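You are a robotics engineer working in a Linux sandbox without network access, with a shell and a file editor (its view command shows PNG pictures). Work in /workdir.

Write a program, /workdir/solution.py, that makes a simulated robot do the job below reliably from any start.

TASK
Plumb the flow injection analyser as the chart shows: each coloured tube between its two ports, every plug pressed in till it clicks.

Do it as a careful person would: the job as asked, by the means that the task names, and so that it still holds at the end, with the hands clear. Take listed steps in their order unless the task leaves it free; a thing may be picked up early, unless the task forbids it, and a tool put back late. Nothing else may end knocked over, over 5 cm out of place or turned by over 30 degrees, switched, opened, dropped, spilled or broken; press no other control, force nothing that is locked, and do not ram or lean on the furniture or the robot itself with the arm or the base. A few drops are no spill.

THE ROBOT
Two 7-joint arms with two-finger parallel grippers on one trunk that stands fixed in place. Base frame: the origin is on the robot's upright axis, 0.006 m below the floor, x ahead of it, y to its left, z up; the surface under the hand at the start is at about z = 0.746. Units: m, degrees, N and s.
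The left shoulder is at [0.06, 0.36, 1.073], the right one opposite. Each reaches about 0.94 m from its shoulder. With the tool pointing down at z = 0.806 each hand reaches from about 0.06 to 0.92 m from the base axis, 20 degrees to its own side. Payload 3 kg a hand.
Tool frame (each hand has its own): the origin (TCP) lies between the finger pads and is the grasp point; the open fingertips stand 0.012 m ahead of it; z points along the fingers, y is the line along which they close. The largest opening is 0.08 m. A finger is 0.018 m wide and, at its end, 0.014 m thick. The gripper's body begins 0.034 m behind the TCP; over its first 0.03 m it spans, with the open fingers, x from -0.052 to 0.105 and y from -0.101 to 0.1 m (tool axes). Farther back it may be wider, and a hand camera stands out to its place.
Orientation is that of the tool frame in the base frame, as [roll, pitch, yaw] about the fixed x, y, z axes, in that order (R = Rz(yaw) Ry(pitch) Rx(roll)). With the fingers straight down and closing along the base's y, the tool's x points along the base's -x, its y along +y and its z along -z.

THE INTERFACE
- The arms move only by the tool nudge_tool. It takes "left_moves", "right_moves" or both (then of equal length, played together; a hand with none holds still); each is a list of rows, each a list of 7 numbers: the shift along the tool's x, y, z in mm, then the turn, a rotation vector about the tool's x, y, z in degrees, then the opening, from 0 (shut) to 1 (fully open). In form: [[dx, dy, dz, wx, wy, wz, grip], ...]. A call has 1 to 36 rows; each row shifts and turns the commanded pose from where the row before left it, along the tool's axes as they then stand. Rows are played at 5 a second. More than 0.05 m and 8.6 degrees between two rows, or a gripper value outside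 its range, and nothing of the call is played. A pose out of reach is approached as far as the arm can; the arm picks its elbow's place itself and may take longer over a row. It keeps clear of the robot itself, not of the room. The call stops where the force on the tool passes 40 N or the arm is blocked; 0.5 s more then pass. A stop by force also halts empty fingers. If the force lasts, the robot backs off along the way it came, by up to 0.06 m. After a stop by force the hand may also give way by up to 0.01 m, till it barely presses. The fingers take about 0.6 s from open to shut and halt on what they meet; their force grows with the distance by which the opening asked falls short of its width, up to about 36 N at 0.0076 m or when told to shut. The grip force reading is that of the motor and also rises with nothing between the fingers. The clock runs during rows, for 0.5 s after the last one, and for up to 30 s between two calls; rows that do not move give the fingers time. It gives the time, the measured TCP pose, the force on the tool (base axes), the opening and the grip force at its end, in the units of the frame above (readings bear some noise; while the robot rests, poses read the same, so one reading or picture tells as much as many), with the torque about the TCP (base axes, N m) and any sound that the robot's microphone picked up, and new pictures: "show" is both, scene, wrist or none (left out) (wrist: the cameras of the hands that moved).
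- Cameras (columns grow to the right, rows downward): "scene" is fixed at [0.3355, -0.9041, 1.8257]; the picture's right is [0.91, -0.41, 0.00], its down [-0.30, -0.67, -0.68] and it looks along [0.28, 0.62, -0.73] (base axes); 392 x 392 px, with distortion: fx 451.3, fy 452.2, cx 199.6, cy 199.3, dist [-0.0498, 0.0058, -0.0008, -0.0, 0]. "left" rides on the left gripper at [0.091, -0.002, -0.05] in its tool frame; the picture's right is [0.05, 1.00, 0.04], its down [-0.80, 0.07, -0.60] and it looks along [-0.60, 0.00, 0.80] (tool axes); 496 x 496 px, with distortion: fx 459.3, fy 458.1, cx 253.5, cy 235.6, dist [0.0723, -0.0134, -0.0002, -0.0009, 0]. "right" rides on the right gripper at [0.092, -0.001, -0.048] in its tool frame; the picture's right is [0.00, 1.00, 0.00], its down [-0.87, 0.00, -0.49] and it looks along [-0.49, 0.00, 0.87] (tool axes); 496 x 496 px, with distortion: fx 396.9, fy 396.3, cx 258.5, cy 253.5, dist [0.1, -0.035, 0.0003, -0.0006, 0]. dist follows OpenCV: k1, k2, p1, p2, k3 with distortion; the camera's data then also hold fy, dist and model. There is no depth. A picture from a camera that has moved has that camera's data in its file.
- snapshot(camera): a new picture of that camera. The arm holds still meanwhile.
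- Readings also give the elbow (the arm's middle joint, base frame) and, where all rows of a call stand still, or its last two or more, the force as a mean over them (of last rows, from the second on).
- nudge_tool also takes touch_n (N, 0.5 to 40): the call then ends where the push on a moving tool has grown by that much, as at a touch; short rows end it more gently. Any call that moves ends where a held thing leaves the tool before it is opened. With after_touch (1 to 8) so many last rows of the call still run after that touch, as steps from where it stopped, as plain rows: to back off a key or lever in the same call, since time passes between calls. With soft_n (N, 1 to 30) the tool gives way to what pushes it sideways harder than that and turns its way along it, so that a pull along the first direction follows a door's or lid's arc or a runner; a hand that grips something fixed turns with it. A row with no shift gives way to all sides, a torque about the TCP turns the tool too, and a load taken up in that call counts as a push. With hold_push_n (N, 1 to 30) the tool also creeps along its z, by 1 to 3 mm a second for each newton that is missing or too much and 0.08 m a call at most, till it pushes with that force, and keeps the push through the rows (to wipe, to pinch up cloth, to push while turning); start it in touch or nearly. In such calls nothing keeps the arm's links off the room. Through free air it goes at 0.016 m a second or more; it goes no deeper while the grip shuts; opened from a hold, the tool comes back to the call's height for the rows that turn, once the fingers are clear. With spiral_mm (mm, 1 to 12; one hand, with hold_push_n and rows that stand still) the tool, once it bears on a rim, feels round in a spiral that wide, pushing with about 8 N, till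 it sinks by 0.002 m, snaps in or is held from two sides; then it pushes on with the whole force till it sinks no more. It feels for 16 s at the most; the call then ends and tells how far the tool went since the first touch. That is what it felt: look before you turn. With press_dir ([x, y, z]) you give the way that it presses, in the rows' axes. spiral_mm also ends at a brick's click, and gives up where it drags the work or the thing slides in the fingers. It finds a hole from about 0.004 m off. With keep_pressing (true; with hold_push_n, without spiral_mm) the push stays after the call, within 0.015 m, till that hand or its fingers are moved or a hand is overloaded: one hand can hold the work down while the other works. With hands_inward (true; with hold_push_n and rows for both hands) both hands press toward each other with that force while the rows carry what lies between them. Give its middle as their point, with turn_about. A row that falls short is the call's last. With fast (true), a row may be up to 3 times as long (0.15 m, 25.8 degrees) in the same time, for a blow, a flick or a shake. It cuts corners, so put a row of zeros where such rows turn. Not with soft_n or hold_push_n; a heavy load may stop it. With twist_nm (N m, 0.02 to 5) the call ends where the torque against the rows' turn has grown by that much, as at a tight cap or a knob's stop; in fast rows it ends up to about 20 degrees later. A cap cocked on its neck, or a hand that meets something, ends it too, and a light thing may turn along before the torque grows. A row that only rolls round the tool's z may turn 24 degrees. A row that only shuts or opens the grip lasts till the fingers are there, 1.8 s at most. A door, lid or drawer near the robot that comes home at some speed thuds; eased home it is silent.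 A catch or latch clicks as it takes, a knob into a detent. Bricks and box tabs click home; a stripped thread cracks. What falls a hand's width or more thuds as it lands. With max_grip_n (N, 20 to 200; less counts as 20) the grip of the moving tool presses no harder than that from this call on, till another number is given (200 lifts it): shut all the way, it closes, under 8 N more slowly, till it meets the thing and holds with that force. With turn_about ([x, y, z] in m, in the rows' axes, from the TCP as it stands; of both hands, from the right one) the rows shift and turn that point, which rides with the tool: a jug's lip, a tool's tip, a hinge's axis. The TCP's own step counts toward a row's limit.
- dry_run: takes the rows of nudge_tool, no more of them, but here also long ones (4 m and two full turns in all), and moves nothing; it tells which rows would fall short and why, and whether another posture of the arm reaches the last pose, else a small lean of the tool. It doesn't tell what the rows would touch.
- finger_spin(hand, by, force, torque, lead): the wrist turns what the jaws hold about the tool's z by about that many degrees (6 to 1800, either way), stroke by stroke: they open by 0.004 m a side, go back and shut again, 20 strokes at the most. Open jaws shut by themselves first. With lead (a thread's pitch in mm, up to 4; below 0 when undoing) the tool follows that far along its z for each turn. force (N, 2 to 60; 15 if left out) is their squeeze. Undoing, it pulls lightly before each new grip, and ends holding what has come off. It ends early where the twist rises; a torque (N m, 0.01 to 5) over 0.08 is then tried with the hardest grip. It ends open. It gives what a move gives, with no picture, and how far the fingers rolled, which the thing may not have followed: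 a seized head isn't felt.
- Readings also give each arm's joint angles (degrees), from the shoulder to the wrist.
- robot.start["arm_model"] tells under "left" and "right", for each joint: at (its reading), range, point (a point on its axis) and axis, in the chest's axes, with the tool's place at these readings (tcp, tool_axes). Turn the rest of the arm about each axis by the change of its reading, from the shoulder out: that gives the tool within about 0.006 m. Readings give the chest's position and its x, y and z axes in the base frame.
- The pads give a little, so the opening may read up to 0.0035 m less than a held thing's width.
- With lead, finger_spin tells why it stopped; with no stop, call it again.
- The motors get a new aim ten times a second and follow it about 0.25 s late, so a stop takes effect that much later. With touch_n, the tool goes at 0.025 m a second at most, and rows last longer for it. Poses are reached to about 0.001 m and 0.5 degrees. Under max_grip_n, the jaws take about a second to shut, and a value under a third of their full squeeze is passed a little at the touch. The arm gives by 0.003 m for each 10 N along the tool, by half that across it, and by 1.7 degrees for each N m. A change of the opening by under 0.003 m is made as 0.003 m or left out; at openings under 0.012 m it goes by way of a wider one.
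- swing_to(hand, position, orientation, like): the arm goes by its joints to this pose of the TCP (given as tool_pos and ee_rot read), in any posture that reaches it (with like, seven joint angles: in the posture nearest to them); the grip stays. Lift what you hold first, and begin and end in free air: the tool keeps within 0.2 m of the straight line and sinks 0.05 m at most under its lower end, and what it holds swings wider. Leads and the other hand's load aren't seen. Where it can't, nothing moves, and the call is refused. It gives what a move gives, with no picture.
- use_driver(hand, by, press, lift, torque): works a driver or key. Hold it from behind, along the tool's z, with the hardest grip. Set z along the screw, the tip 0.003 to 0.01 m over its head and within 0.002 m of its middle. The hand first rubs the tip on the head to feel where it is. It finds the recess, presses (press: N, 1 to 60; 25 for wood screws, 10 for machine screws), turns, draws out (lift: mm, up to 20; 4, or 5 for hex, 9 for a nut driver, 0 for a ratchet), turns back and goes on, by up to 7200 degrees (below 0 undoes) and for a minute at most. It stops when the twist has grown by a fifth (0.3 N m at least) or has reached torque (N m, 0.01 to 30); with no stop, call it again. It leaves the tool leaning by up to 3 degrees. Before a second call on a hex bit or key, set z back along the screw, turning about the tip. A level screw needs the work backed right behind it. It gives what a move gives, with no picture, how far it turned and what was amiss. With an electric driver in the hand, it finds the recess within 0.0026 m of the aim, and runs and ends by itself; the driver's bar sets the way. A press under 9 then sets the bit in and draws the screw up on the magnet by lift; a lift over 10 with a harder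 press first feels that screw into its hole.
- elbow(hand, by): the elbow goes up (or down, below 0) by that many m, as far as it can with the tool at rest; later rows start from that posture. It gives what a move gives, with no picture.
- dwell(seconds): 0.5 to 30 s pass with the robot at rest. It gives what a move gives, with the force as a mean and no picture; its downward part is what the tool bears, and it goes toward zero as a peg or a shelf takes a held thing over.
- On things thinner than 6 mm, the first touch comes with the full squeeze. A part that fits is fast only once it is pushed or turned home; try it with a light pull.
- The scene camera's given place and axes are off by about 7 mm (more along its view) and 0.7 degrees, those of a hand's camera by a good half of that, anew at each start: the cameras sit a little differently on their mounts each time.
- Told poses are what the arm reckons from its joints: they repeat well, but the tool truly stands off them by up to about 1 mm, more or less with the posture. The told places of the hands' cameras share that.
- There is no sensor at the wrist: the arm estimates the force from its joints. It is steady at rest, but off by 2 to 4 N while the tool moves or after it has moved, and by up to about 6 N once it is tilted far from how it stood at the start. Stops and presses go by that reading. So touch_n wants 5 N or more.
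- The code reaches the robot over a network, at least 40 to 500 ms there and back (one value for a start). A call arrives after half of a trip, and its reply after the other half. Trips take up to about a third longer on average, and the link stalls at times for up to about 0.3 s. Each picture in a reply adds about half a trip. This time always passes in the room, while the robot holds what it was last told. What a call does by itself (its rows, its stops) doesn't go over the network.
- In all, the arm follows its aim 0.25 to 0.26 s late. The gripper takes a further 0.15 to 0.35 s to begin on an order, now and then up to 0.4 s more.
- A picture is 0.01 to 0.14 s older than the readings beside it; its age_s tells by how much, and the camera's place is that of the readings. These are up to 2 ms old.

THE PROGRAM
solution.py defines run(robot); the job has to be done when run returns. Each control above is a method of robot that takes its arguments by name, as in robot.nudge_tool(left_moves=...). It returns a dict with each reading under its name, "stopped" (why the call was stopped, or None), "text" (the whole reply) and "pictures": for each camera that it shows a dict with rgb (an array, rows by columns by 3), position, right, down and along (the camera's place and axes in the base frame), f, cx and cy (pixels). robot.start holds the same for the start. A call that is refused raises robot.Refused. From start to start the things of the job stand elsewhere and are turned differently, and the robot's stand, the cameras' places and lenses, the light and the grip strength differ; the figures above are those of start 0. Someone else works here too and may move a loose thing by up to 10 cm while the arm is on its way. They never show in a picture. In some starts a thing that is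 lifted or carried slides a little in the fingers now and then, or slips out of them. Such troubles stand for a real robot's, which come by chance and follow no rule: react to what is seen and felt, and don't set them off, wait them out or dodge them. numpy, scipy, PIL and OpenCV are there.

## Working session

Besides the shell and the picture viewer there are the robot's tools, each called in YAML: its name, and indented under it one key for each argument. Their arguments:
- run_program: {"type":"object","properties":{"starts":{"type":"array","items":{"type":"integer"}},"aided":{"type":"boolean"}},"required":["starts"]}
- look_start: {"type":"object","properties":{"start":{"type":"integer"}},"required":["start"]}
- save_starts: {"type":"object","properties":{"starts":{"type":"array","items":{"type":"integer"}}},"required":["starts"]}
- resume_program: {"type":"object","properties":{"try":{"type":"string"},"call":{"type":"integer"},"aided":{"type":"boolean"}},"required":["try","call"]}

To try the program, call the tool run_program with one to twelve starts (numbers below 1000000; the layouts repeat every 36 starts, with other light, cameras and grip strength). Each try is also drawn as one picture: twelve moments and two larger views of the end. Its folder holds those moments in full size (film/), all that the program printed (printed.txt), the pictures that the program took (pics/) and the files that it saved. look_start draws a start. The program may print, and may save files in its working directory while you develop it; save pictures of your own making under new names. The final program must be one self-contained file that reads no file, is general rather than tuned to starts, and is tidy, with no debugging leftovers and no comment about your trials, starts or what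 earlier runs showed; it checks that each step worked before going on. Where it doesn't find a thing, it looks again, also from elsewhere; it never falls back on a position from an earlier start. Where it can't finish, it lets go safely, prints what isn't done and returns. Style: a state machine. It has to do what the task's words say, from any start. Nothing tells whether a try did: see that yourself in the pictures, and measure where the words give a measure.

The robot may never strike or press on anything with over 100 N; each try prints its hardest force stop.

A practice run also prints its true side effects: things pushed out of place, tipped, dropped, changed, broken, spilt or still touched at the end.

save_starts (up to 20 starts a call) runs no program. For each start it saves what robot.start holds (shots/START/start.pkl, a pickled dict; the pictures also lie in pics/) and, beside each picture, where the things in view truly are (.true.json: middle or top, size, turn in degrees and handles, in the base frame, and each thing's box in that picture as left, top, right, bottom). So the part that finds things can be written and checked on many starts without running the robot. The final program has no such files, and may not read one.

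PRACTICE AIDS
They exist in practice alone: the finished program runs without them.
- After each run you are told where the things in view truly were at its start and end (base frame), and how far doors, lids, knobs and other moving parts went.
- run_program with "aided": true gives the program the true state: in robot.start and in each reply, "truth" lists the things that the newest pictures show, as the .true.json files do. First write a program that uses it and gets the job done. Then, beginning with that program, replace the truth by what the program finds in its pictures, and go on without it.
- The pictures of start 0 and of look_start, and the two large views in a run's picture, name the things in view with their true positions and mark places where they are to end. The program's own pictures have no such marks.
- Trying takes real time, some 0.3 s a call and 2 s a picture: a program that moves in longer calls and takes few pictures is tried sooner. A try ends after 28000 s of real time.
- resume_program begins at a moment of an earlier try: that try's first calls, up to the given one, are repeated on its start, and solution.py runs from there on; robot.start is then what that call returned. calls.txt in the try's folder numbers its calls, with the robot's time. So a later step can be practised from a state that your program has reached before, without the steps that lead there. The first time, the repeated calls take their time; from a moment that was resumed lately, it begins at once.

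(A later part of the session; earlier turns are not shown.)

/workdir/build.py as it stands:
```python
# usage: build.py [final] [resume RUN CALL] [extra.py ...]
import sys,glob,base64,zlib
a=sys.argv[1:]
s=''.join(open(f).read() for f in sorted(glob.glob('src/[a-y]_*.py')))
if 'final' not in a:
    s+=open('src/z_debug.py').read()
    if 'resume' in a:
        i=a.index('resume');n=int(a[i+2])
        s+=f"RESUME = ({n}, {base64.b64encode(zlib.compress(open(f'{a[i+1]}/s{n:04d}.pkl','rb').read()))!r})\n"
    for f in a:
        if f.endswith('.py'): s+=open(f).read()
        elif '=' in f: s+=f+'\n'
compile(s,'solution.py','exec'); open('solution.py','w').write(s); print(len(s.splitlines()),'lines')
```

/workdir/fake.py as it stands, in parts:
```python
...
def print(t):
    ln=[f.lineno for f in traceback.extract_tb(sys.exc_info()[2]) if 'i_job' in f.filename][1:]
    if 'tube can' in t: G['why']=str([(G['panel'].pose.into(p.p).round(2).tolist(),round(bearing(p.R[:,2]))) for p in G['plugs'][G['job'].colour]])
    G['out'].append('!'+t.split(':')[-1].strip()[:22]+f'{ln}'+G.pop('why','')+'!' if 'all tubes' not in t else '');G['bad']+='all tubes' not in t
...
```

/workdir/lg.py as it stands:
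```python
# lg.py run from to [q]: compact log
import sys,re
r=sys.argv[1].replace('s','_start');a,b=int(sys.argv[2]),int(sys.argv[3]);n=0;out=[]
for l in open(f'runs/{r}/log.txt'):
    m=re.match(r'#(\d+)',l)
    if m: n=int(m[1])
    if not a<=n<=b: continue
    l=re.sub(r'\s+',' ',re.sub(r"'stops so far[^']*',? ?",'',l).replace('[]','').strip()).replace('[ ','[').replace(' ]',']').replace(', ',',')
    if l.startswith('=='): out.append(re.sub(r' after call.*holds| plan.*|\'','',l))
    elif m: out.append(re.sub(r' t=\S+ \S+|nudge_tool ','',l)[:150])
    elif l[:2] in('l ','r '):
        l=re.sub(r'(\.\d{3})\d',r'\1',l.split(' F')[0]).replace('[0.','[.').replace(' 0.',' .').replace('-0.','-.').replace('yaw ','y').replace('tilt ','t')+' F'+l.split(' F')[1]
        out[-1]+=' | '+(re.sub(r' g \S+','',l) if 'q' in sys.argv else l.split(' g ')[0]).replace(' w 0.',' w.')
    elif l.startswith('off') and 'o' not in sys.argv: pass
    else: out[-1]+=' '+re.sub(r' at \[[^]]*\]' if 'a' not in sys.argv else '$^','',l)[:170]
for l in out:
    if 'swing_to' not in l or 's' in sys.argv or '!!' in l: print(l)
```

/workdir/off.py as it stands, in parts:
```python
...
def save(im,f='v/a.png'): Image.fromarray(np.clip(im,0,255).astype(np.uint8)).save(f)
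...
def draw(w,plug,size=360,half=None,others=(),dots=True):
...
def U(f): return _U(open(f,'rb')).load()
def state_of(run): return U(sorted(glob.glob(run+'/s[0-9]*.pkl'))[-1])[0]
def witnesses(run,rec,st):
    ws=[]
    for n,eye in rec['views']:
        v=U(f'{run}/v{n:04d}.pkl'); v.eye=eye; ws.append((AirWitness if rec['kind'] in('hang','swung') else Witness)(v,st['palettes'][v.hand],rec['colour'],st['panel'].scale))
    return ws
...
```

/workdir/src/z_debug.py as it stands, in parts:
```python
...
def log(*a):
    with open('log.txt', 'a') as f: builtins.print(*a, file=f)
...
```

run_program:
  starts: [27,30,32,33,60,61]
  aided: true

```text
start 27: the program ran to its end; ended at 1569 s after 1037 calls; force stops 0; side effects: none; picture: runs/026_start27/film.png
truly, at the start (base frame, m): blue tube middle [0.671, -0.31, 0.748]; blue luer plug middle [0.744, -0.309, 0.752], turned -108.0 degrees; blue luer plug middle [0.729, -0.354, 0.752], turned -108.0 degrees; yellow tube middle [0.553, -0.261, 0.748]; yellow luer plug middle [0.621, -0.283, 0.752], turned -127.0 degrees; yellow luer plug middle [0.592, -0.321, 0.752], turned -127.0 degrees; red tube middle [0.751, 0.183, 0.748]; red luer plug middle [0.819, 0.208, 0.752], turned -89.0 degrees; red luer plug middle [0.82, 0.16, 0.752], turned -89.0 degrees; green tube middle [0.523, 0.18, 0.748]; green luer plug middle [0.588, 0.21, 0.752], turned -85.0 degrees; green luer plug middle [0.592, 0.162, 0.752], turned -85.0 degrees; orange tube middle [0.502, -0.352, 0.748]; orange luer plug middle [0.572, -0.367, 0.752], turned -122.0 degrees; orange luer plug middle [0.547, -0.408, 0.752], turned -122.0 degrees; purple tube middle [0.688, 0.287, 0.748]
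truly, at the end (base frame, m): blue tube middle [0.762, 0.021, 0.846]; blue luer plug middle [0.741, 0.067, 0.799], turned 50.0 degrees; blue luer plug middle [0.724, 0.002, 0.799], turned -87.0 degrees; yellow tube middle [0.713, 0.038, 0.849]; yellow luer plug middle [0.678, 0.014, 0.798], turned 67.0 degrees; yellow luer plug middle [0.695, 0.079, 0.799], turned -94.0 degrees; red tube middle [0.677, 0.024, 0.839]; red luer plug middle [0.66, -0.05, 0.798], turned -147.0 degrees; red luer plug middle [0.648, 0.092, 0.799], turned 50.0 degrees; green tube middle [0.677, -0.01, 0.847]; green luer plug middle [0.706, -0.063, 0.799], turned -45.0 degrees; green luer plug middle [0.631, 0.027, 0.8], turned 154.0 degrees; orange tube middle [0.674, -0.068, 0.845]; orange luer plug middle [0.689, -0.128, 0.799], turned 15.0 degrees; orange luer plug middle [0.614, -0.038, 0.798], turned 131.0 degrees; purple tube middle [0.679, -0.148, 0.828]
all tubes are plumbed (3 setbacks)

start 30: the program ran to its end; ended at 2305 s after 1321 calls; force stops 0; side effects: none; picture: runs/026_start30/film.png
truly, at the start (base frame, m): blue tube middle [0.791, -0.353, 0.756]; blue luer plug middle [0.81, -0.325, 0.751], turned -63.0 degrees; blue luer plug middle [0.832, -0.368, 0.751], turned -63.0 degrees; yellow tube middle [0.56, -0.231, 0.748]; yellow luer plug middle [0.616, -0.187, 0.751], turned -71.0 degrees; yellow luer plug middle [0.631, -0.232, 0.751], turned -71.0 degrees; red tube middle [0.85, 0.194, 0.748]; red luer plug middle [0.911, 0.232, 0.751], turned -78.0 degrees; red luer plug middle [0.921, 0.185, 0.751], turned -78.0 degrees; green tube middle [0.602, 0.162, 0.748]; green luer plug middle [0.667, 0.191, 0.751], turned -86.0 degrees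; green luer plug middle [0.671, 0.143, 0.751], turned -86.0 degrees; orange tube middle [0.691, -0.321, 0.748]; orange luer plug middle [0.757, -0.294, 0.751], turned -87.0 degrees; orange luer plug middle [0.759, -0.342, 0.751], turned -87.0 degrees; purple tube middle [0.726, 0.26, 0.748]
truly, at the end (base frame, m): blue tube middle [0.803, 0.019, 0.821]; blue luer plug middle [0.804, 0.004, 0.797], turned -111.0 degrees; blue luer plug middle [0.797, 0.069, 0.798], turned 79.0 degrees; yellow tube middle [0.784, 0.026, 0.824]; yellow luer plug middle [0.757, -0.001, 0.797], turned -122.0 degrees; yellow luer plug middle [0.75, 0.064, 0.797], turned 51.0 degrees; red tube middle [0.757, 0.005, 0.832]; red luer plug middle [0.765, -0.066, 0.797], turned 139.0 degrees; red luer plug middle [0.704, 0.058, 0.797], turned -30.0 degrees; green tube middle [0.765, -0.026, 0.833]; green luer plug middle [0.811, -0.061, 0.798], turned 97.0 degrees; green luer plug middle [0.711, -0.006, 0.798], turned 133.0 degrees; orange tube middle [0.751, -0.098, 0.811]; orange luer plug middle [0.718, -0.072, 0.798], turned -56.0 degrees; orange luer plug middle [0.819, -0.126, 0.797], turned -58.0 degrees; purple tube middle [0.808, -0.148, 0.84]
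all tubes are plumbed (9 setbacks)

start 32: the program ran to its end; ended at 2090 s after 1067 calls; force stops 0; side effects: none; picture: runs/026_start32/film.png
truly, at the start (base frame, m): blue tube middle [0.755, -0.272, 0.737]; blue luer plug middle [0.822, -0.245, 0.741], turned -88.0 degrees; blue luer plug middle [0.824, -0.293, 0.741], turned -88.0 degrees; yellow tube middle [0.579, -0.29, 0.737]; yellow luer plug middle [0.651, -0.285, 0.741], turned -106.0 degrees; yellow luer plug middle [0.637, -0.331, 0.741], turned -106.0 degrees; red tube middle [0.765, 0.244, 0.737]; red luer plug middle [0.831, 0.272, 0.741], turned -86.0 degrees; red luer plug middle [0.834, 0.224, 0.741], turned -86.0 degrees; green tube middle [0.634, 0.235, 0.737]; green luer plug middle [0.705, 0.253, 0.741], turned -98.0 degrees; green luer plug middle [0.698, 0.205, 0.741], turned -98.0 degrees; orange tube middle [0.544, -0.415, 0.737]; orange luer plug middle [0.61, -0.387, 0.741], turned -86.0 degrees; orange luer plug middle [0.613, -0.435, 0.741], turned -86.0 degrees; purple tube middle [0.714, 0.32, 0.737]
truly, at the end (base frame, m): blue tube middle [0.748, 0.046, 0.817]; blue luer plug middle [0.723, 0.02, 0.787], turned 29.0 degrees; blue luer plug middle [0.708, 0.086, 0.788], turned 12.0 degrees; yellow tube middle [0.645, 0.011, 0.807]; yellow luer plug middle [0.661, 0.075, 0.788], turned 24.0 degrees; yellow luer plug middle [0.676, 0.01, 0.788], turned 28.0 degrees; red tube middle [0.631, -0.011, 0.817]; red luer plug middle [0.615, 0.065, 0.788], turned 55.0 degrees; red luer plug middle [0.69, -0.056, 0.788], turned 136.0 degrees; green tube middle [0.694, -0.007, 0.808]; green luer plug middle [0.737, -0.045, 0.787], turned 139.0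 degrees; green luer plug middle [0.629, -0.001, 0.788], turned 11.0 degrees; orange tube middle [0.71, -0.064, 0.831]; orange luer plug middle [0.752, -0.111, 0.788], turned 3.0 degrees; orange luer plug middle [0.644, -0.066, 0.788], turned 176.0 degrees; purple tube middle [0.757, -0.131, 0.821]
all tubes are plumbed (3 setbacks)

start 33: the program ran to its end; ended at 2046 s after 1135 calls; force stops 0; side effects: none; picture: runs/026_start33/film.png
truly, at the start (base frame, m): blue tube middle [0.822, -0.221, 0.734]; blue luer plug middle [0.881, -0.202, 0.738], turned -73.0 degrees; blue luer plug middle [0.896, -0.248, 0.738], turned -73.0 degrees; yellow tube middle [0.496, -0.232, 0.734]; yellow luer plug middle [0.539, -0.174, 0.738], turned -56.0 degrees; yellow luer plug middle [0.566, -0.214, 0.738], turned -56.0 degrees; red tube middle [0.785, 0.299, 0.734]; red luer plug middle [0.843, 0.341, 0.738], turned -74.0 degrees; red luer plug middle [0.856, 0.295, 0.738], turned -74.0 degrees; green tube middle [0.507, 0.305, 0.734]; green luer plug middle [0.579, 0.312, 0.738], turned -104.0 degrees; green luer plug middle [0.567, 0.265, 0.738], turned -104.0 degrees; orange tube middle [0.725, -0.235, 0.734]; orange luer plug middle [0.793, -0.21, 0.738], turned -88.0 degrees; orange luer plug middle [0.793, -0.253, 0.738], turned -85.0 degrees; purple tube middle [0.664, 0.307, 0.734]
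truly, at the end (base frame, m): blue tube middle [0.747, 0.131, 0.829]; blue luer plug middle [0.718, 0.11, 0.787], turned 141.0 degrees; blue luer plug middle [0.716, 0.18, 0.787], turned 38.0 degrees; yellow tube middle [0.692, 0.145, 0.801]; yellow luer plug middle [0.668, 0.109, 0.787], turned -103.0 degrees; yellow luer plug middle [0.666, 0.179, 0.787], turned 71.0 degrees; red tube middle [0.624, 0.1, 0.813]; red luer plug middle [0.616, 0.177, 0.787], turned 72.0 degrees; red luer plug middle [0.67, 0.039, 0.787], turned 70.0 degrees; green tube middle [0.658, 0.053, 0.823]; green luer plug middle [0.72, 0.04, 0.787], turned -40.0 degrees; green luer plug middle [0.618, 0.108, 0.788], turned 161.0 degrees; orange tube middle [0.682, 0.018, 0.84]; orange luer plug middle [0.62, 0.038, 0.787], turned -43.0 degrees; orange luer plug middle [0.722, -0.029, 0.787], turned -118.0 degrees; purple tube middle [0.727, -0.05, 0.826]
all tubes are plumbed (5 setbacks)

start 60: the program ran to its end; ended at 2813 s after 1619 calls; force stops 0; side effects: none; picture: runs/026_start60/film.png
truly, at the start (base frame, m): blue tube middle [0.692, -0.394, 0.746]; blue luer plug middle [0.736, -0.336, 0.75], turned -57.0 degrees; blue luer plug middle [0.763, -0.376, 0.75], turned -57.0 degrees; yellow tube middle [0.526, -0.349, 0.748]; yellow luer plug middle [0.571, -0.293, 0.75], turned -59.0 degrees; yellow luer plug middle [0.597, -0.333, 0.75], turned -59.0 degrees; red tube middle [0.634, 0.206, 0.746]; red luer plug middle [0.702, 0.23, 0.75], turned -90.0 degrees; red luer plug middle [0.702, 0.182, 0.75], turned -90.0 degrees; green tube middle [0.433, 0.201, 0.746]; green luer plug middle [0.5, 0.229, 0.75], turned -87.0 degrees; green luer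 plug middle [0.503, 0.181, 0.75], turned -87.0 degrees; orange tube middle [0.557, -0.392, 0.746]; orange luer plug middle [0.627, -0.41, 0.75], turned -124.0 degrees; orange luer plug middle [0.6, -0.45, 0.75], turned -124.0 degrees; purple tube middle [0.68, 0.317, 0.746]
truly, at the end (base frame, m): blue tube middle [0.741, 0.03, 0.829]; blue luer plug middle [0.701, 0.004, 0.798], turned 145.0 degrees; blue luer plug middle [0.719, 0.071, 0.798], turned -95.0 degrees; yellow tube middle [0.664, 0.054, 0.845]; yellow luer plug middle [0.672, 0.084, 0.799], turned 60.0 degrees; yellow luer plug middle [0.654, 0.017, 0.799], turned -52.0 degrees; red tube middle [0.631, 0.023, 0.829]; red luer plug middle [0.624, 0.096, 0.799], turned 48.0 degrees; red luer plug middle [0.636, -0.05, 0.799], turned 133.0 degrees; green tube middle [0.637, -0.032, 0.842]; green luer plug middle [0.606, 0.03, 0.798], turned 71.0 degrees; green luer plug middle [0.683, -0.063, 0.798], turned 132.0 degrees; orange tube middle [0.639, -0.072, 0.853]; orange luer plug middle [0.588, -0.037, 0.799], turned -63.0 degrees; orange luer plug middle [0.665, -0.13, 0.8], turned -128.0 degrees; purple tube middle [0.654, -0.156, 0.831]
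all tubes are plumbed (13 setbacks)

start 61: the program ran to its end; ended at 1746 s after 1138 calls; force stops 0; side effects: none; picture: runs/026_start61/film.png
truly, at the start (base frame, m): blue tube middle [0.67, -0.283, 0.748]; blue luer plug middle [0.74, -0.287, 0.752], turned -110.0 degrees; blue luer plug middle [0.723, -0.332, 0.752], turned -110.0 degrees; yellow tube middle [0.558, -0.242, 0.748]; yellow luer plug middle [0.625, -0.268, 0.752], turned -131.0 degrees; yellow luer plug middle [0.594, -0.305, 0.752], turned -131.0 degrees; red tube middle [0.832, 0.163, 0.748]; red luer plug middle [0.903, 0.148, 0.752], turned -122.0 degrees; red luer plug middle [0.877, 0.107, 0.752], turned -122.0 degrees; green tube middle [0.566, 0.293, 0.748]; green luer plug middle [0.635, 0.271, 0.752], turned -128.0 degrees; green luer plug middle [0.606, 0.233, 0.752], turned -128.0 degrees; orange tube middle [0.658, -0.429, 0.748]; orange luer plug middle [0.719, -0.39, 0.752], turned -77.0 degrees; orange luer plug middle [0.73, -0.437, 0.752], turned -77.0 degrees; purple tube middle [0.731, 0.293, 0.748]
truly, at the end (base frame, m): blue tube middle [0.7, 0.064, 0.811]; blue luer plug middle [0.695, 0.104, 0.801], turned 57.0 degrees; blue luer plug middle [0.687, 0.035, 0.801], turned 85.0 degrees; yellow tube middle [0.677, 0.071, 0.835]; yellow luer plug middle [0.638, 0.041, 0.8], turned 156.0 degrees; yellow luer plug middle [0.646, 0.11, 0.801], turned 42.0 degrees; red tube middle [0.608, 0.045, 0.832]; red luer plug middle [0.597, 0.116, 0.8], turned -45.0 degrees; red luer plug middle [0.63, -0.028, 0.8], turned 128.0 degrees; green tube middle [0.633, -0.004, 0.857]; green luer plug middle [0.679, -0.034, 0.8], turned -56.0 degrees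; green luer plug middle [0.588, 0.047, 0.8], turned 163.0 degrees; orange tube middle [0.64, -0.047, 0.847]; orange luer plug middle [0.581, -0.022, 0.8], turned -61.0 degrees; orange luer plug middle [0.671, -0.102, 0.8], turned -91.0 degrees; purple tube middle [0.67, -0.129, 0.843]
all tubes are plumbed (2 setbacks)
```

```bash
cd /workdir && python build.py final && cat > sq.py <<'E'
import sys,glob,re
for r in sorted(glob.glob('runs/'+sys.argv[1])):
    print('##',r); cur=None; line=''; last=None
    for l in open(r+'/log.txt'):
        m=re.match(r"== (\w+) (\w+) after call (\d+).*holds \{(?:'(\w)\w+': \('(\w+)')?",l)
        if m:
            if m[1]!=cur: line and print(line); cur=m[1]; line=cur+':'
            if last=='pick' and m[5]: line+=f' [{m[5]}@{m[3]}]'
            last=m[2]; n=m[3]
            if last in('put_down','unplug','brush','draw_back'): line+=' '+last
        elif l.startswith('CROWDED'): line+=' C'+l.split()[2][3:]
        elif l.startswith('!!'): line+=f' !{n} '+re.sub(r'stopped in row \d+ ','',l.split(', ',1)[-1].strip())[:60]+'!'
    print(line)
E
python sq.py '026_start*'
```

```text
2092 lines
## runs/026_start27
None:
blue: [front@40]
yellow: C29 [tube@161]
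red: [body@294]
green: C28 [tube@439]
orange: C34 [tube@584]
purple: C29 !695 pick: the jaws closed to 0.0 mm! [tube@742]
black: C4 !871 pick: (left hand): the force on the tool changed by as much ! !900 pick: the jaws closed to 0.0 mm! [front@926]
None: !1034 !! all tubes are plumbed!
## runs/026_start30
None:
blue: C34 !25 pick: (right hand): the force on the tool changed by as much! [body@66]
yellow: C29 [tube@223]
red: [body@364] !394 change_hands: the tube has slipped!
green: [front@508] !567 bring_first: the tube has slipped! !583 catch: the hanging plug has swung away! !605 catch: the hanging plug has swung away! !626 catch: the hanging plug has swung away! put_down [front@666]
orange: C34 [tube@805] !893 line_up: no straight way! put_down unplug
purple: C29 !1000 pick: the jaws closed to 0.0 mm! [tube@1049] !1079 change_hands: (left hand): the held thing left the tool; the!
black: [front@1210]
None: !1318 !! all tubes are plumbed!
## runs/026_start32
None:
blue: [tube@44]
yellow: [front@165]
red: C4 [tube@283]
green: C28 [tube@418] brush
orange: C34 [tube@582]
purple: C29 [tube@723]
black: C4 !851 pick: the jaws closed to 0.0 mm! !885 pick: the jaws closed to 0.0 mm! !899 pick: the jaws closed to 0.0 mm! [body@925]
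None: !1064 !! all tubes are plumbed!
## runs/026_start33
None:
blue: [body@41]
yellow: C29 !171 pick: (right hand): the force on the tool changed by as much! [tube@212]
red: [body@354]
green: C28 [tube@489] draw_back brush
orange: C34 [tube@653]
purple: [front@783]
black: C4 [tube@910] !930 hand_over: the plug has turned in the fingers! !974 hand_over: the plug has turned in the fingers! !1071 hand_over: the plug has turned in the fingers! !1077 hand_over: the plug has turned in the fingers!
None: !1132 !! all tubes are plumbed!
## runs/026_start60
None:
blue: [body@39]
yellow: C29 [tube@197] !257 bring_first: (right hand): the held thing left the tool; the!
red: C4 !368 pick: the jaws closed to 0.0 mm! [tube@415]
green: C28 [tube@564]
orange: C34 [tube@713] !734 change_hands: (left hand): the held thing left the tool; the!
purple: C29 [tube@890]
black: C4 [tube@1078] !1118 hand_over: the plug has turned in the fingers! !1171 hand_over: the plug has turned in the fingers! !1231 hand_over: the plug has turned in the fingers! put_down !1243 pick: (right hand): the held thing left the tool; the comman! [front@1255] [front@1274] !1274 hand_over: the plug has turned in the fingers! !1344 hand_over: the plug has turned in the fingers! !1401 hand_over: the plug has turned in the fingers! put_down [front@1425] !1425 hand_over: the plug has turned in the fingers! !1554 hand_over: the plug has turned in the fingers! !1559 hand_over: the plug has turned in the fingers!
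None: !1616 !! all tubes are plumbed!
## runs/026_start61
None:
blue: [front@40] !64 bring_first: the tube has slipped! draw_back brush
yellow: [front@202]
red: [tube@318]
green: C28 [tube@453]
orange: C34 [tube@619]
purple: C29 [tube@782] !871 bring_first: (left hand): the held thing left the tool; the !
black: C4 [tube@984]
None: !1135 !! all tubes are plumbed!
```

```bash
cd /workdir && head -5 mf.py; awk '/^== black/{p=1} p' runs/026_start60/log.txt | grep "^==\|fit[0-9]\|^!!" | sed 's/ plan .*//; s/ at \[[^]]*\]//; s/after call//; s/^ *//' | cut -c1-130 | head -64; python lg.py 026s32 888 899 | cut -c1-170
```

```text
# mf.py size cols run:fit ...
from off import *
sz,cols=int(sys.argv[1]),int(sys.argv[2]);ims=[];zoom=float(os.environ.get('Z',1))
for a in sys.argv[3:]:
    if ':' in a: r,a=a.split(':'); run='runs/'+r.replace('s','_start');F=U(run+'/fits.pkl');st=state_of(run)
== black pick  1048 t=1779.6 holds {}
fit96 lying v[1052] 1.13 [0.84] d=[0. 0. 0.] lean=[-0. -0.] tilt 88.7 
fit97 lying v[1052] 1.13 [0.83] d=[0. 0. 0.] lean=[-0. -0.] tilt 92.0 
fit98 lying v[1069] 1.12 [0.82] d=[0. 0. 0.] lean=[-0.  0.] tilt 91.5 
fit99 lying v[1069] 1.03 [0.73] d=[0. 0. 0.] lean=[0. 0.] tilt 89.9 
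== black catch  1078 t=1836.2 holds {'left': ('tube', [9.8, 0.0, 1.7], 10)}
fit100 hang v[1097, 1088] 0.72 [0.75 0.71] d=[0. 0. 0.] lean=[-0. -0.] tilt 7.6 
fit101 swung v[1109, 1107] 0.90 [0.87 0.93] d=[ 0.1  0.1 -1.3] lean=[ 1.1 -0.6] tilt 6.4 
== black change_hands  1111 t=1888.1 holds {'left': ('tube', [9.8, 0.0, 1.7], 10), 'right': ('front', [4.9, 0.0, 14.5], 12)}
== black hand_over  1118 t=1900.1 holds {'right': ('front', [4.9, 0.0, 14.5], 12)}
fit102 locate v[1120] 0.80 [0.88] d=[ 3.  -0.1  2. ] lean=[-14.2  -3.4] tilt 43.4 
!! black, hand_over: the plug has turned in the fingers
== black take_stock  1120 t=1906.5 holds {'right': ('front', [4.9, 0.8, 11.7], -2)}
== black catch  1123 t=1912.1 holds {'right': ('front', [4.9, 0.8, 11.7], -2)}
fit103 hang v[1129, 1127] 0.94 [0.97 0.91] d=[0. 0. 0.] lean=[-0. -0.] tilt 10.6 
fit104 swung v[1134, 1132] 0.92 [0.94 0.9 ] d=[-1.5  0.2 -0.9] lean=[-3.8 -0.4] tilt 7.1 
== black change_hands  1136 t=1938.0 holds {'right': ('front', [4.9, 0.8, 11.7], -2), 'left': ('front', [4.9, 0.0, 14.5], 12)}
== black catch  1142 t=1947.8 holds {'left': ('front', [4.9, 0.0, 14.5], 12)}
fit105 hang v[1154, 1148] 0.58 [0.71 0.5 ] d=[0. 0. 0.] lean=[-0. -0.] tilt 47.5 
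fit106 swung v[1162, 1160] 0.73 [0.68 0.8 ] d=[-0.3 -1.7  0.3] lean=[ 4.5 -8.2] tilt 38.6 
== black change_hands  1164 t=1986.8 holds {'left': ('front', [4.9, 0.0, 14.5], 12), 'right': ('front', [4.9, 0.0, 14.5], 12)}
== black hand_over  1171 t=1998.9 holds {'right': ('front', [4.9, 0.0, 14.5], 12)}
fit107 locate v[1173] 0.66 [0.83] d=[3.3 0.3 2.4] lean=[-14.5  -3.7] tilt 43.0 
!! black, hand_over: the plug has turned in the fingers
== black take_stock  1173 t=2004.9 holds {'right': ('front', [4.6, 0.5, 11.3], -3)}
== black catch  1176 t=2010.5 holds {'right': ('front', [4.6, 0.5, 11.3], -3)}
fit108 hang v[1183, 1181] 0.87 [0.88 0.87] d=[0. 0. 0.] lean=[-0.  0.] tilt 46.0 
fit109 swung v[1188, 1186] 0.82 [0.83 0.82] d=[-0.2 -2.1  0.8] lean=[4.1 2.2] tilt 45.0 
== black change_hands  1190 t=2039.8 holds {'right': ('front', [4.6, 0.5, 11.3], -3), 'left': ('front', [4.9, 0.0, 14.5], 12)}
== black catch  1196 t=2050.2 holds {'left': ('front', [4.9, 0.0, 14.5], 12)}
fit110 hang v[1214, 1205] 0.69 [0.71 0.7 ] d=[0. 0. 0.] lean=[0. 0.] tilt 48.8 
fit111 swung v[1224, 1222] 0.72 [0.68 0.77] d=[ 2.5  2.9 -1.2] lean=[-2.6 -6.1] tilt 55.2 
== black change_hands  1226 t=2100.9 holds {'left': ('front', [4.9, 0.0, 14.5], 12), 'right': ('front', [4.9, 0.0, 14.5], 12)}
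== black hand_over  1231 t=2111.3 holds {'right': ('front', [4.9, 0.0, 14.5], 12)}
fit112 locate v[1233] 0.63 [0.79] d=[0.3 0.1 4.3] lean=[ -7.9 -10.8] tilt 45.2 
!! black, hand_over: the plug has turned in the fingers
== black take_stock  1233 t=2118.4 holds {'right': ('front', [5.9, 1.8, 9.3], 4)}
== black put_down  1236 t=2124.0 holds {'right': ('front', [5.9, 1.8, 9.3], 4)}
== black pick  1243 t=2142.6 holds {}
fit113 lying v[1246] 1.13 [0.84] d=[0. 0. 0.] lean=[-0. -0.] tilt 94.3 
fit114 lying v[1246] 1.10 [0.8] d=[0. 0. 0.] lean=[ 0. -0.] tilt 90.0 
fit115 locate v[1249, 1246] 0.83 [0.88 0.8 ] d=[ 0.4 -0.3 -0.3] lean=[ 1.6 -0. ] tilt 91.6 
!! black, pick: stopped in row 6 (right hand): the held thing left the tool; the commanded pose is now the measured one
== black take_stock  1255 t=2163.2 holds {'right': ('front', [6.0, -0.0, 14.8], 12)}
== black search  1258 t=2167.3 holds {}
== black pick  1262 t=2172.8 holds {}
fit116 lying v[1265] 1.13 [0.85] d=[0. 0. 0.] lean=[-0. -0.] tilt 96.4 
fit117 lying v[1265] 1.12 [0.82] d=[0. 0. 0.] lean=[0. 0.] tilt 89.4 
fit118 locate v[1268, 1265] 0.86 [0.93 0.8 ] d=[ 0.7  0.2 -0.5] lean=[ 6.  -0.5] tilt 95.4 
== black hand_over  1274 t=2199.1 holds {'right': ('front', [4.9, -0.0, 15.6], 15)}
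fit119 locate v[1279] 0.64 [0.74] d=[-0.   0.   1.8] lean=[-13.4  -3.6] tilt 44.3 
!! black, hand_over: the plug has turned in the fingers
== black take_stock  1279 t=2209.4 holds {'right': ('front', [8.0, 0.9, 12.3], 2)}
== black catch  1282 t=2215.0 holds {'right': ('front', [8.0, 0.9, 12.3], 2)}
fit120 hang v[1294, 1289] 0.92 [0.9  0.97] d=[0. 0. 0.] lean=[-0.  0.] tilt 20.0 
fit121 swung v[1302, 1300] 0.91 [0.94 0.89] d=[-1.3  0.8 -1.3] lean=[-2.5  3.1] tilt 23.7 
== black change_hands  1304 t=2254.4 holds {'right': ('front', [8.0, 0.9, 12.3], 2), 'left': ('front', [4.9, 0.0, 14.5], 12)}
== black catch  1312 t=2267.8 holds {'left': ('front', [4.9, 0.0, 14.5], 12)}
fit122 hang v[1325, 1319] 0.68 [0.64 0.74] d=[0. 0. 0.] lean=[-0.  0.] tilt 54.9 
fit123 swung v[1335, 1333] 0.77 [0.81 0.73] d=[ 0.3 -1.   0.4] lean=[3.5 2.1] tilt 52.6 
== black change_hands  1337 t=2310.1 holds {'left': ('front', [4.9, 0.0, 14.5], 12), 'right': ('front', [4.9, 0.0, 14.5], 12)}
== black hand_over  1344 t=2323.0 holds {'right': ('front', [4.9, 0.0, 14.5], 12)}
fit124 locate v[1346] 0.59 [0.64] d=[ 1.9 -0.   1.4] lean=[-15.6  -3.5] tilt 42.1 
!! black, hand_over: the plug has turned in the fingers
#888 look left fit93 lying v[888] 1.10 [0.81] d=[0. 0. 0.] lean=[-0. 0.] tilt 91.3 fit94 lying v[888] 1.09 [0.79] d=[0. 0. 0.] lean=[-0. 0.] tilt 90.2
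#889 10 | l [.602 .305 .924] y-154 t10.0 F[-0.6,-2.6,-4.4] w.0244
#890 7 | l [.602 .304 .794] y-154 t9.8 F[-0.9,-1.3,-1.1] w.0244
#891 look left fit95 locate v[891,888] 0.84 [0.88 0.8] d=[-0.8 -0.2 0.1] lean=[-1.7 2.] tilt 89.6
#892 6 {'touch_n': 12} | l [.604 .305 .757] y-156 t10.2 F[-1.5,-2.2,5.1] w.0242
#893 11 {'touch_n': 6} ["stopped in row 5 (left hand): the force on the tool changed by as much as was asked; the commanded pose now lies on the row's | l [.604 .306 .756
#894 1 | l [.604 .304 .757] y-156 t10.0 F[-0.6,-3.2,-1.1] w.0244
#895 1 | l [.604 .304 .758] y-156 t10.0 F[-0.6,-3.2,0.9] w.0 !! black,pick: the jaws closed to 0.0 mm
== black take_stock {}
#896 dwell 0 {'seconds': 1.0}
#897 1 | l [.604 .304 .757] y-156 t10.0 F[0.1,-2.5,-0.5] w.0299
#898 8 | l [.616 .310 .835] y-156 t10.0 F[-0.3,-3.7,-2.2] w.0299
#899 1 | r [.499 -.360 1.105] y40 t.2 F[-0.5,-0.7,-1.7] w.0405
== black pick {}
```

```bash
cd /workdir && cat mf.py | tail -8; awk '/^== black hand_over/{p=1;next} /^==/{p=0} p' runs/026_start33/log.txt | grep "fit[0-9]\|^!!" | cut -c1-110; cat > tv.py <<'E'
from off import *
ims=[]
for run,ks in (('runs/026_start60',(102,107,112,119,124)),):
    F=U(run+'/fits.pkl');st=state_of(run)
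    for k in ks:
        rec=F[k]; w=witnesses(run,rec,st)[0]
        ims.append(np.vstack([draw(w,rec['guess'],310,dots=False),draw(w,rec['fit'].plug,310,others=[rec['guess']])]))
save(np.hstack(ims))
E
python tv.py
```

```text
from off import *
sz,cols=int(sys.argv[1]),int(sys.argv[2]);ims=[];zoom=float(os.environ.get('Z',1))
for a in sys.argv[3:]:
    if ':' in a: r,a=a.split(':'); run='runs/'+r.replace('s','_start');F=U(run+'/fits.pkl');st=state_of(run)
    x=F[int(a)]
    for w,sc in zip(witnesses(run,x,st),x['fit'].scores):
        p=x['fit'].plug;ims.append(label(draw(w,p,sz,zoom*max(12,0.026*w.view.focal[0]/norm(p.p-w.view.eye.p)),[x['guess']]*('G' in os.environ)),f"{r}:{a} {x['state']} v{w.view.n}{w.view.hand[0]} {sc:.2f}"))
save(tile(ims,cols))
     fit99 locate v[932] 0.71 [0.78] d=[1.8 0.5 2.2] lean=[-10.7  -5.4] at [ 0.489  -0.0024  1.1123] tilt 46.0
!! black, hand_over: the plug has turned in the fingers
     fit104 locate v[978] 0.74 [0.8] d=[-0.4  0.1  3.1] lean=[-11.5  -6.6] at [ 0.4886 -0.0027  1.1096] tilt 4
!! black, hand_over: the plug has turned in the fingers
     fit109 locate v[1019] 0.88 [0.88] d=[-0.1  0.  -1.3] lean=[-1.  -1.1] at [0.4896 0.0013 1.1125] tilt 66.3
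     fit110 locate v[1022, 1019] 0.88 [0.92 0.86] d=[-0.3  0.5 -0.1] lean=[-1.  -0.5] at [0.4891 0.0015 1.1123
     fit114 locate v[1074] 0.65 [0.73] d=[0.6 0.  0.2] lean=[-14.   -5.6] at [ 0.6741 -0.2036  0.9027] tilt 42
!! black, hand_over: the plug has turned in the fingers
     fit115 locate v[1079] 0.94 [0.97] d=[-2.2 -0.8 -1.9] lean=[14.7  1.7] at [ 0.7068 -0.1928  0.9027] tilt 7
!! black, hand_over: the plug has turned in the fingers
     fit116 locate v[1084] 0.62 [0.75] d=[-0.1  1.   4.3] lean=[-9.6 -5.5] at [ 0.6738 -0.2057  0.9018] tilt 4
     fit117 locate v[1087, 1084] 0.72 [0.8  0.73] d=[-0.4  0.1 -5.3] lean=[6.3 4.2] at [ 0.6736 -0.2015  0.904
```

View /workdir/v/a.png

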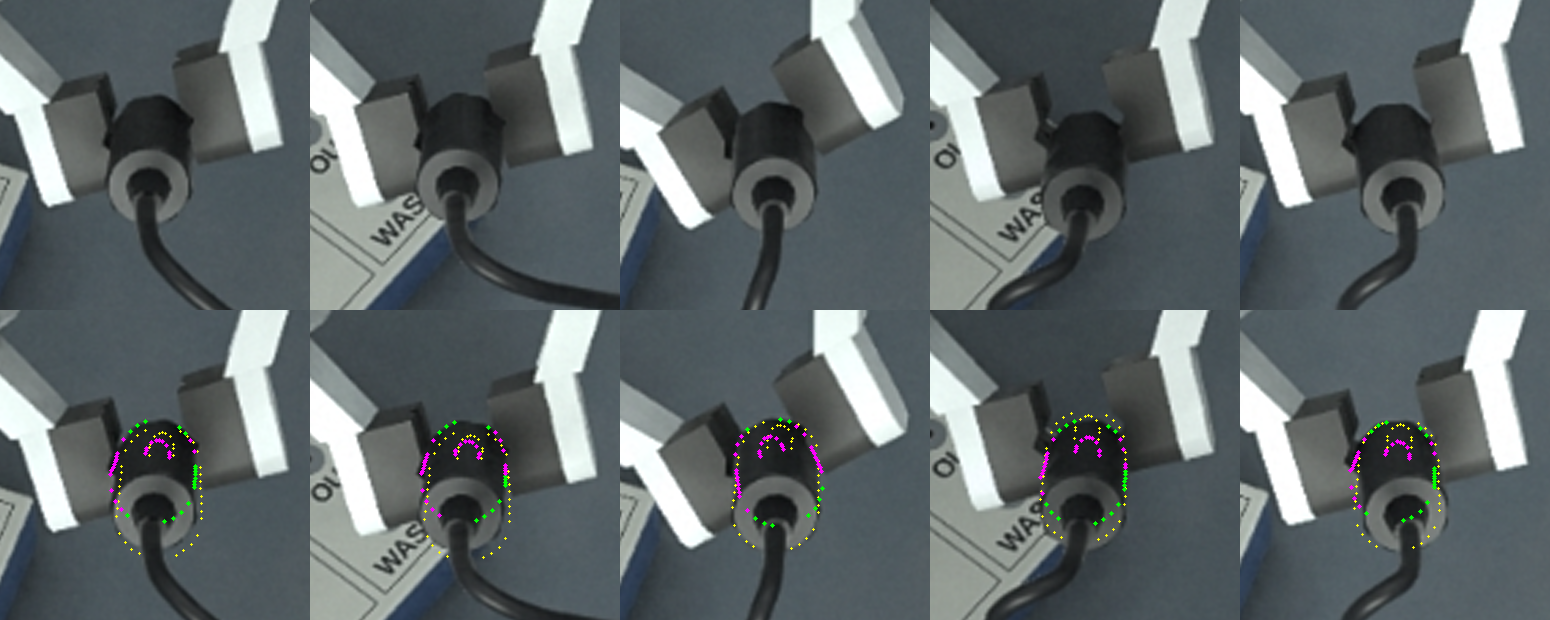

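```bash
cd /workdir && sed -n 16,30p src/d_plug.py; sed -n '/    def outline(/,/^class AirWitness/p' src/d_plug.py; sed -n '/^def fit_plug/,/^def find_lying/p' src/d_plug.py
```

```text
    tip = BODY_HALF + TIP_LENGTH
    marks = [(t, BODY_RADIUS, a, 0) for t in np.linspace(-0.85, 0.85, 8) * BODY_HALF for a in (0, 180)]
    marks += [(end * (BODY_HALF - 0.0001), BODY_RADIUS - 0.0002, a, end)
              for end in (-1, 1) for a in (20, 36, 50, 63, 117, 130, 144, 160)]
    marks += [(tip - t, TIP_RADIUS, a, 0) for t in (0.0015, 0.003, 0.006) for a in (0, 180)]
    marks += [(tip - 0.0002, TIP_RADIUS - 0.0004, a, 1) for a in (35, 70, 90, 110, 145)]
    return np.array(marks).T


MARKS = outline_marks()
ON_TIP = MARKS[1] <= TIP_RADIUS
FRONT_RIM = (MARKS[3] == 1) & ~ON_TIP


class Witness:
    def outline(self, middles, axes, marks=MARKS):
        """For each pose, the marks' places and their outward directions across the line of sight."""
        along, radius, angle, end = marks[:, :, None]
        axes = axes[:, None]
        cores = middles[:, None] + axes * along * self.scale
        sight = unit(cores - self.view.eye.p)
        facing = (sight * axes).sum(-1, keepdims=True)
        side, away, ahead = unit(np.cross(axes, sight)), unit(sight - facing * axes), unit(axes - facing * sight)
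        cos, sin = np.cos(np.radians(angle)), np.sin(np.radians(angle)) * end
        places = cores + radius * self.scale * (cos * side - sin * np.sign(facing) * away)
        return places, unit(cos * (np.abs(facing) + 0.05) * side + sin * ahead)

    def weights(self, middle, axis):
        """Which marks can be judged: those in the picture and neither behind a hand nor behind the plug."""
        places, outward = (part[0] for part in self.outline(middle[None], axis[None]))
        eye, face = self.view.eye.p, middle + BODY_HALF * self.scale * axis
        seen = self.view.shows(places, 3.0)
        if (face - eye) @ axis > 0:
            on_face = eye + (places - eye) * ((face - eye) @ axis / ((places - eye) @ axis))[:, None]
            seen &= ~ON_TIP | (norm(on_face - face) > BODY_RADIUS * self.scale + 0.001)
        for body in self.view.bodies:
            seen &= ~body.hides(eye, places - 0.001 * outward)
            if self.black:
                seen &= ON_TIP | ~body.hides(eye, eye + 1.5 * (places + 0.001 * outward - eye), PADS)
        return seen.astype(float)

    def across(self, places, outward, blur, rim=0.0, on_tip=ON_TIP):
        """The likeness inside and outside each mark, and how brightness and tint change across it."""
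        blur = max(blur, 1.3 * norm(places[0, 0] - self.view.eye.p) / self.view.focal[0])
        inner, outer = (self.view.sample(places + outward * np.where(on_tip, way * min(blur, 0.0016), by)[:, None],
                                         self.image) for way, by in ((-1, -blur - rim), (1, blur)))
        change = outer[..., 1:] - inner[..., 1:]
        contrast = change.mean(-1)
        return inner, outer, contrast, 2 * norm(change - contrast[..., None])

    def judge(self, middles, axes, blur):
        """For each pose and mark, how much the picture changes across the outline as it should."""
        inner, outer, contrast, tint = self.across(*self.outline(middles, axes), blur)
        body = inner[..., 0] - outer[..., 0]
        tip = (1 - inner[..., 0]) * np.maximum(np.tanh(np.abs(contrast) / 0.35), outer[..., 0])
        if self.black:
            body = np.tanh((np.maximum(contrast, -0.5 * contrast) + tint) / 0.35) * (0.3 + 0.7 * inner[..., 0])
            light = inner[..., 1:].mean(-1)
            paler = np.clip((light - light[:, ~ON_TIP].mean(1, keepdims=True) - 0.15) / 0.45, 0, 1)
            tip = paler * np.tanh(np.abs(contrast) / 0.25) * 1.3 - 0.3
        return np.where(ON_TIP, tip, body)

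    def pixels(self, plug):
        return self.view.project(self.outline(plug.p[None], plug.R[None, :, 2])[0][0])

    def edges(self, plug, reach):
        """For each mark, the picture's edge within `reach` pixels: its place, its normal and its weight."""
        places, outward = (part[0] for part in self.outline(plug.p[None], plug.R[None, :, 2]))
        pixels = self.view.project(places)
        normals = unit(self.view.project(places + 0.0005 * outward) - pixels)
        offsets = np.arange(-60, 61) / 10
        lines = np.clip(pixels[:, None] + offsets[:, None] * normals[:, None], -10, 2000).astype(np.float32)
        profiles = cv2.remap(self.rgb, lines[..., 0], lines[..., 1], cv2.INTER_CUBIC, borderMode=cv2.BORDER_REPLICATE)
        slopes = norm(ndimage.gaussian_filter1d(profiles, 3, axis=1, order=1)) * 10
        crests = slopes * (slopes == ndimage.maximum_filter1d(slopes, 9, axis=1))
        crests = crests / (crests + 8) * np.exp(-(offsets / reach) ** 2)
        weights = crests.max(1) * self.weights(plug.p, plug.R[:, 2])
        return pixels + offsets[crests.argmax(1), None] * normals, normals, weights


class AirWitness(Witness):
def fit_plug(witnesses, guess, spread, seeds=1):
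    """The plug's pose that suits the views best, searched round a guess.

    `spread` tells how unsure the guess is: along its x, y and z, and in its lean toward x and y.
    Where the views disagree a little, as the arms do, the first one is trusted.
    """
    rng = np.random.default_rng(0)
    spread = np.array([*spread[:3], *np.radians(spread[3:]), 0.0007])
    grain = np.array([1, 1, 1, 1 / BODY_HALF, 1 / BODY_HALF, 1]) / spread
    sights = [guess.p - witness.view.eye.p for witness in witnesses]
    slacks = unit(np.cross(sights[0], sights))
    expected = max(sum(witness.weights(guess.p, guess.R[:, 2]).sum() for witness in witnesses), 15.0)

    def poses(u):
        by = np.atleast_2d(u) * spread
        return guess.out(by[:, :3]), unit(np.column_stack([by[:, 3:5], np.ones(len(by))])) @ guess.R.T, by[:, 5:]

    def judge(u, about, blur):
        (middle,), (axis,), _ = poses(about)
        middles, axes, loose = poses(u)
        weights = [witness.weights(middle, axis) for witness in witnesses]
        sums = np.array([witness.judge(middles + loose * slack, axes, blur) @ weight
                         for witness, slack, weight in zip(witnesses, slacks, weights)])
        counts = np.sum(weights, axis=1)
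        hidden = max(expected - counts.sum(), 0.0)
        doubt = (0.004 * u * u + np.maximum(np.abs(u) - 3.5, 0) ** 2).sum(-1)
        return (sums.sum(0) + UNSEEN * hidden) / (counts.sum() + hidden) - doubt, sums / np.maximum(counts, 10)[:, None]

    def refine(mean):
        cover = np.diag(np.minimum(0.003 * grain, 1.0) ** 2)
        for blur in np.geomspace(0.003, 0.0001, 16):
            u = rng.multivariate_normal(mean, cover, 160)
            best = u[np.argsort(judge(u, mean, blur)[0])[-20:]]
            cover = 0.3 * cover + 0.8 * (best - mean).T @ (best - mean) / len(best)
            mean = best.mean(0)
        (score,), scores = judge(mean, mean, 0.0008)
        (middle,), (axis,), _ = poses(mean)
        return Fit(Pose(middle, frame(axis, guess.R[:, 0])), float(score), scores[:, 0])

    starts = [np.zeros(6)]
    if seeds > 1:
        u = rng.normal(size=(1500 * seeds, 6)) * [1, 1, 1, 0.6, 0.6, 0]
        u = u[np.argsort(-judge(u, starts[0], 0.004)[0])]
        while len(starts) < seeds and len(u):
            starts.append(u[0])
            u = u[norm((u - u[0]) / grain) > 0.01]
    return max(map(refine, starts), key=lambda fit: fit.score)


def sharpen(witnesses, plug, slack):
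    """Sets a roughly fitted plug on the pictures' edges; the later views may be off by about `slack`."""
    def posed(x):
        return Pose(plug.out(0.002 * x[:3]), frame(plug.R @ [0.1 * x[3], 0.1 * x[4], 1.0], plug.R[:, 0]))

    def misses(x):
        out = [x]
        for later, witness, (pixels, normals, weights) in zip(range(len(edges)), witnesses, edges):
            seen = witness.pixels(posed(x).shifted(slack * x[5:8] * bool(later)))
            out.append((((seen - pixels) * normals).sum(1) + 0.2 * x[8 + later]) * weights / 0.4)
        return np.concatenate(out)

    x = np.zeros(8 + len(witnesses))
    for reach in (4.0, 2.5, 1.5):
        edges = [witness.edges(posed(x), reach) for witness in witnesses]
        x = least_squares(misses, x, loss="cauchy", f_scale=reach / 1.5, max_nfev=20).x
    return posed(x)


def locate(witnesses, guess, spreads, slack):
    """Fits a plug closely round a guess; if that fits badly, farther round it."""
    fit = fit_plug(witnesses, guess, spreads[0])
    if fit.score < 0.6:
        fit = max(fit, fit_plug(witnesses, guess, spreads[1], 4), key=lambda other: other.score + 0.14 * (other is fit))
    return fit._replace(plug=sharpen(witnesses, fit.plug, slack))


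def find_lying(witness, panel, screens, decoys):
```

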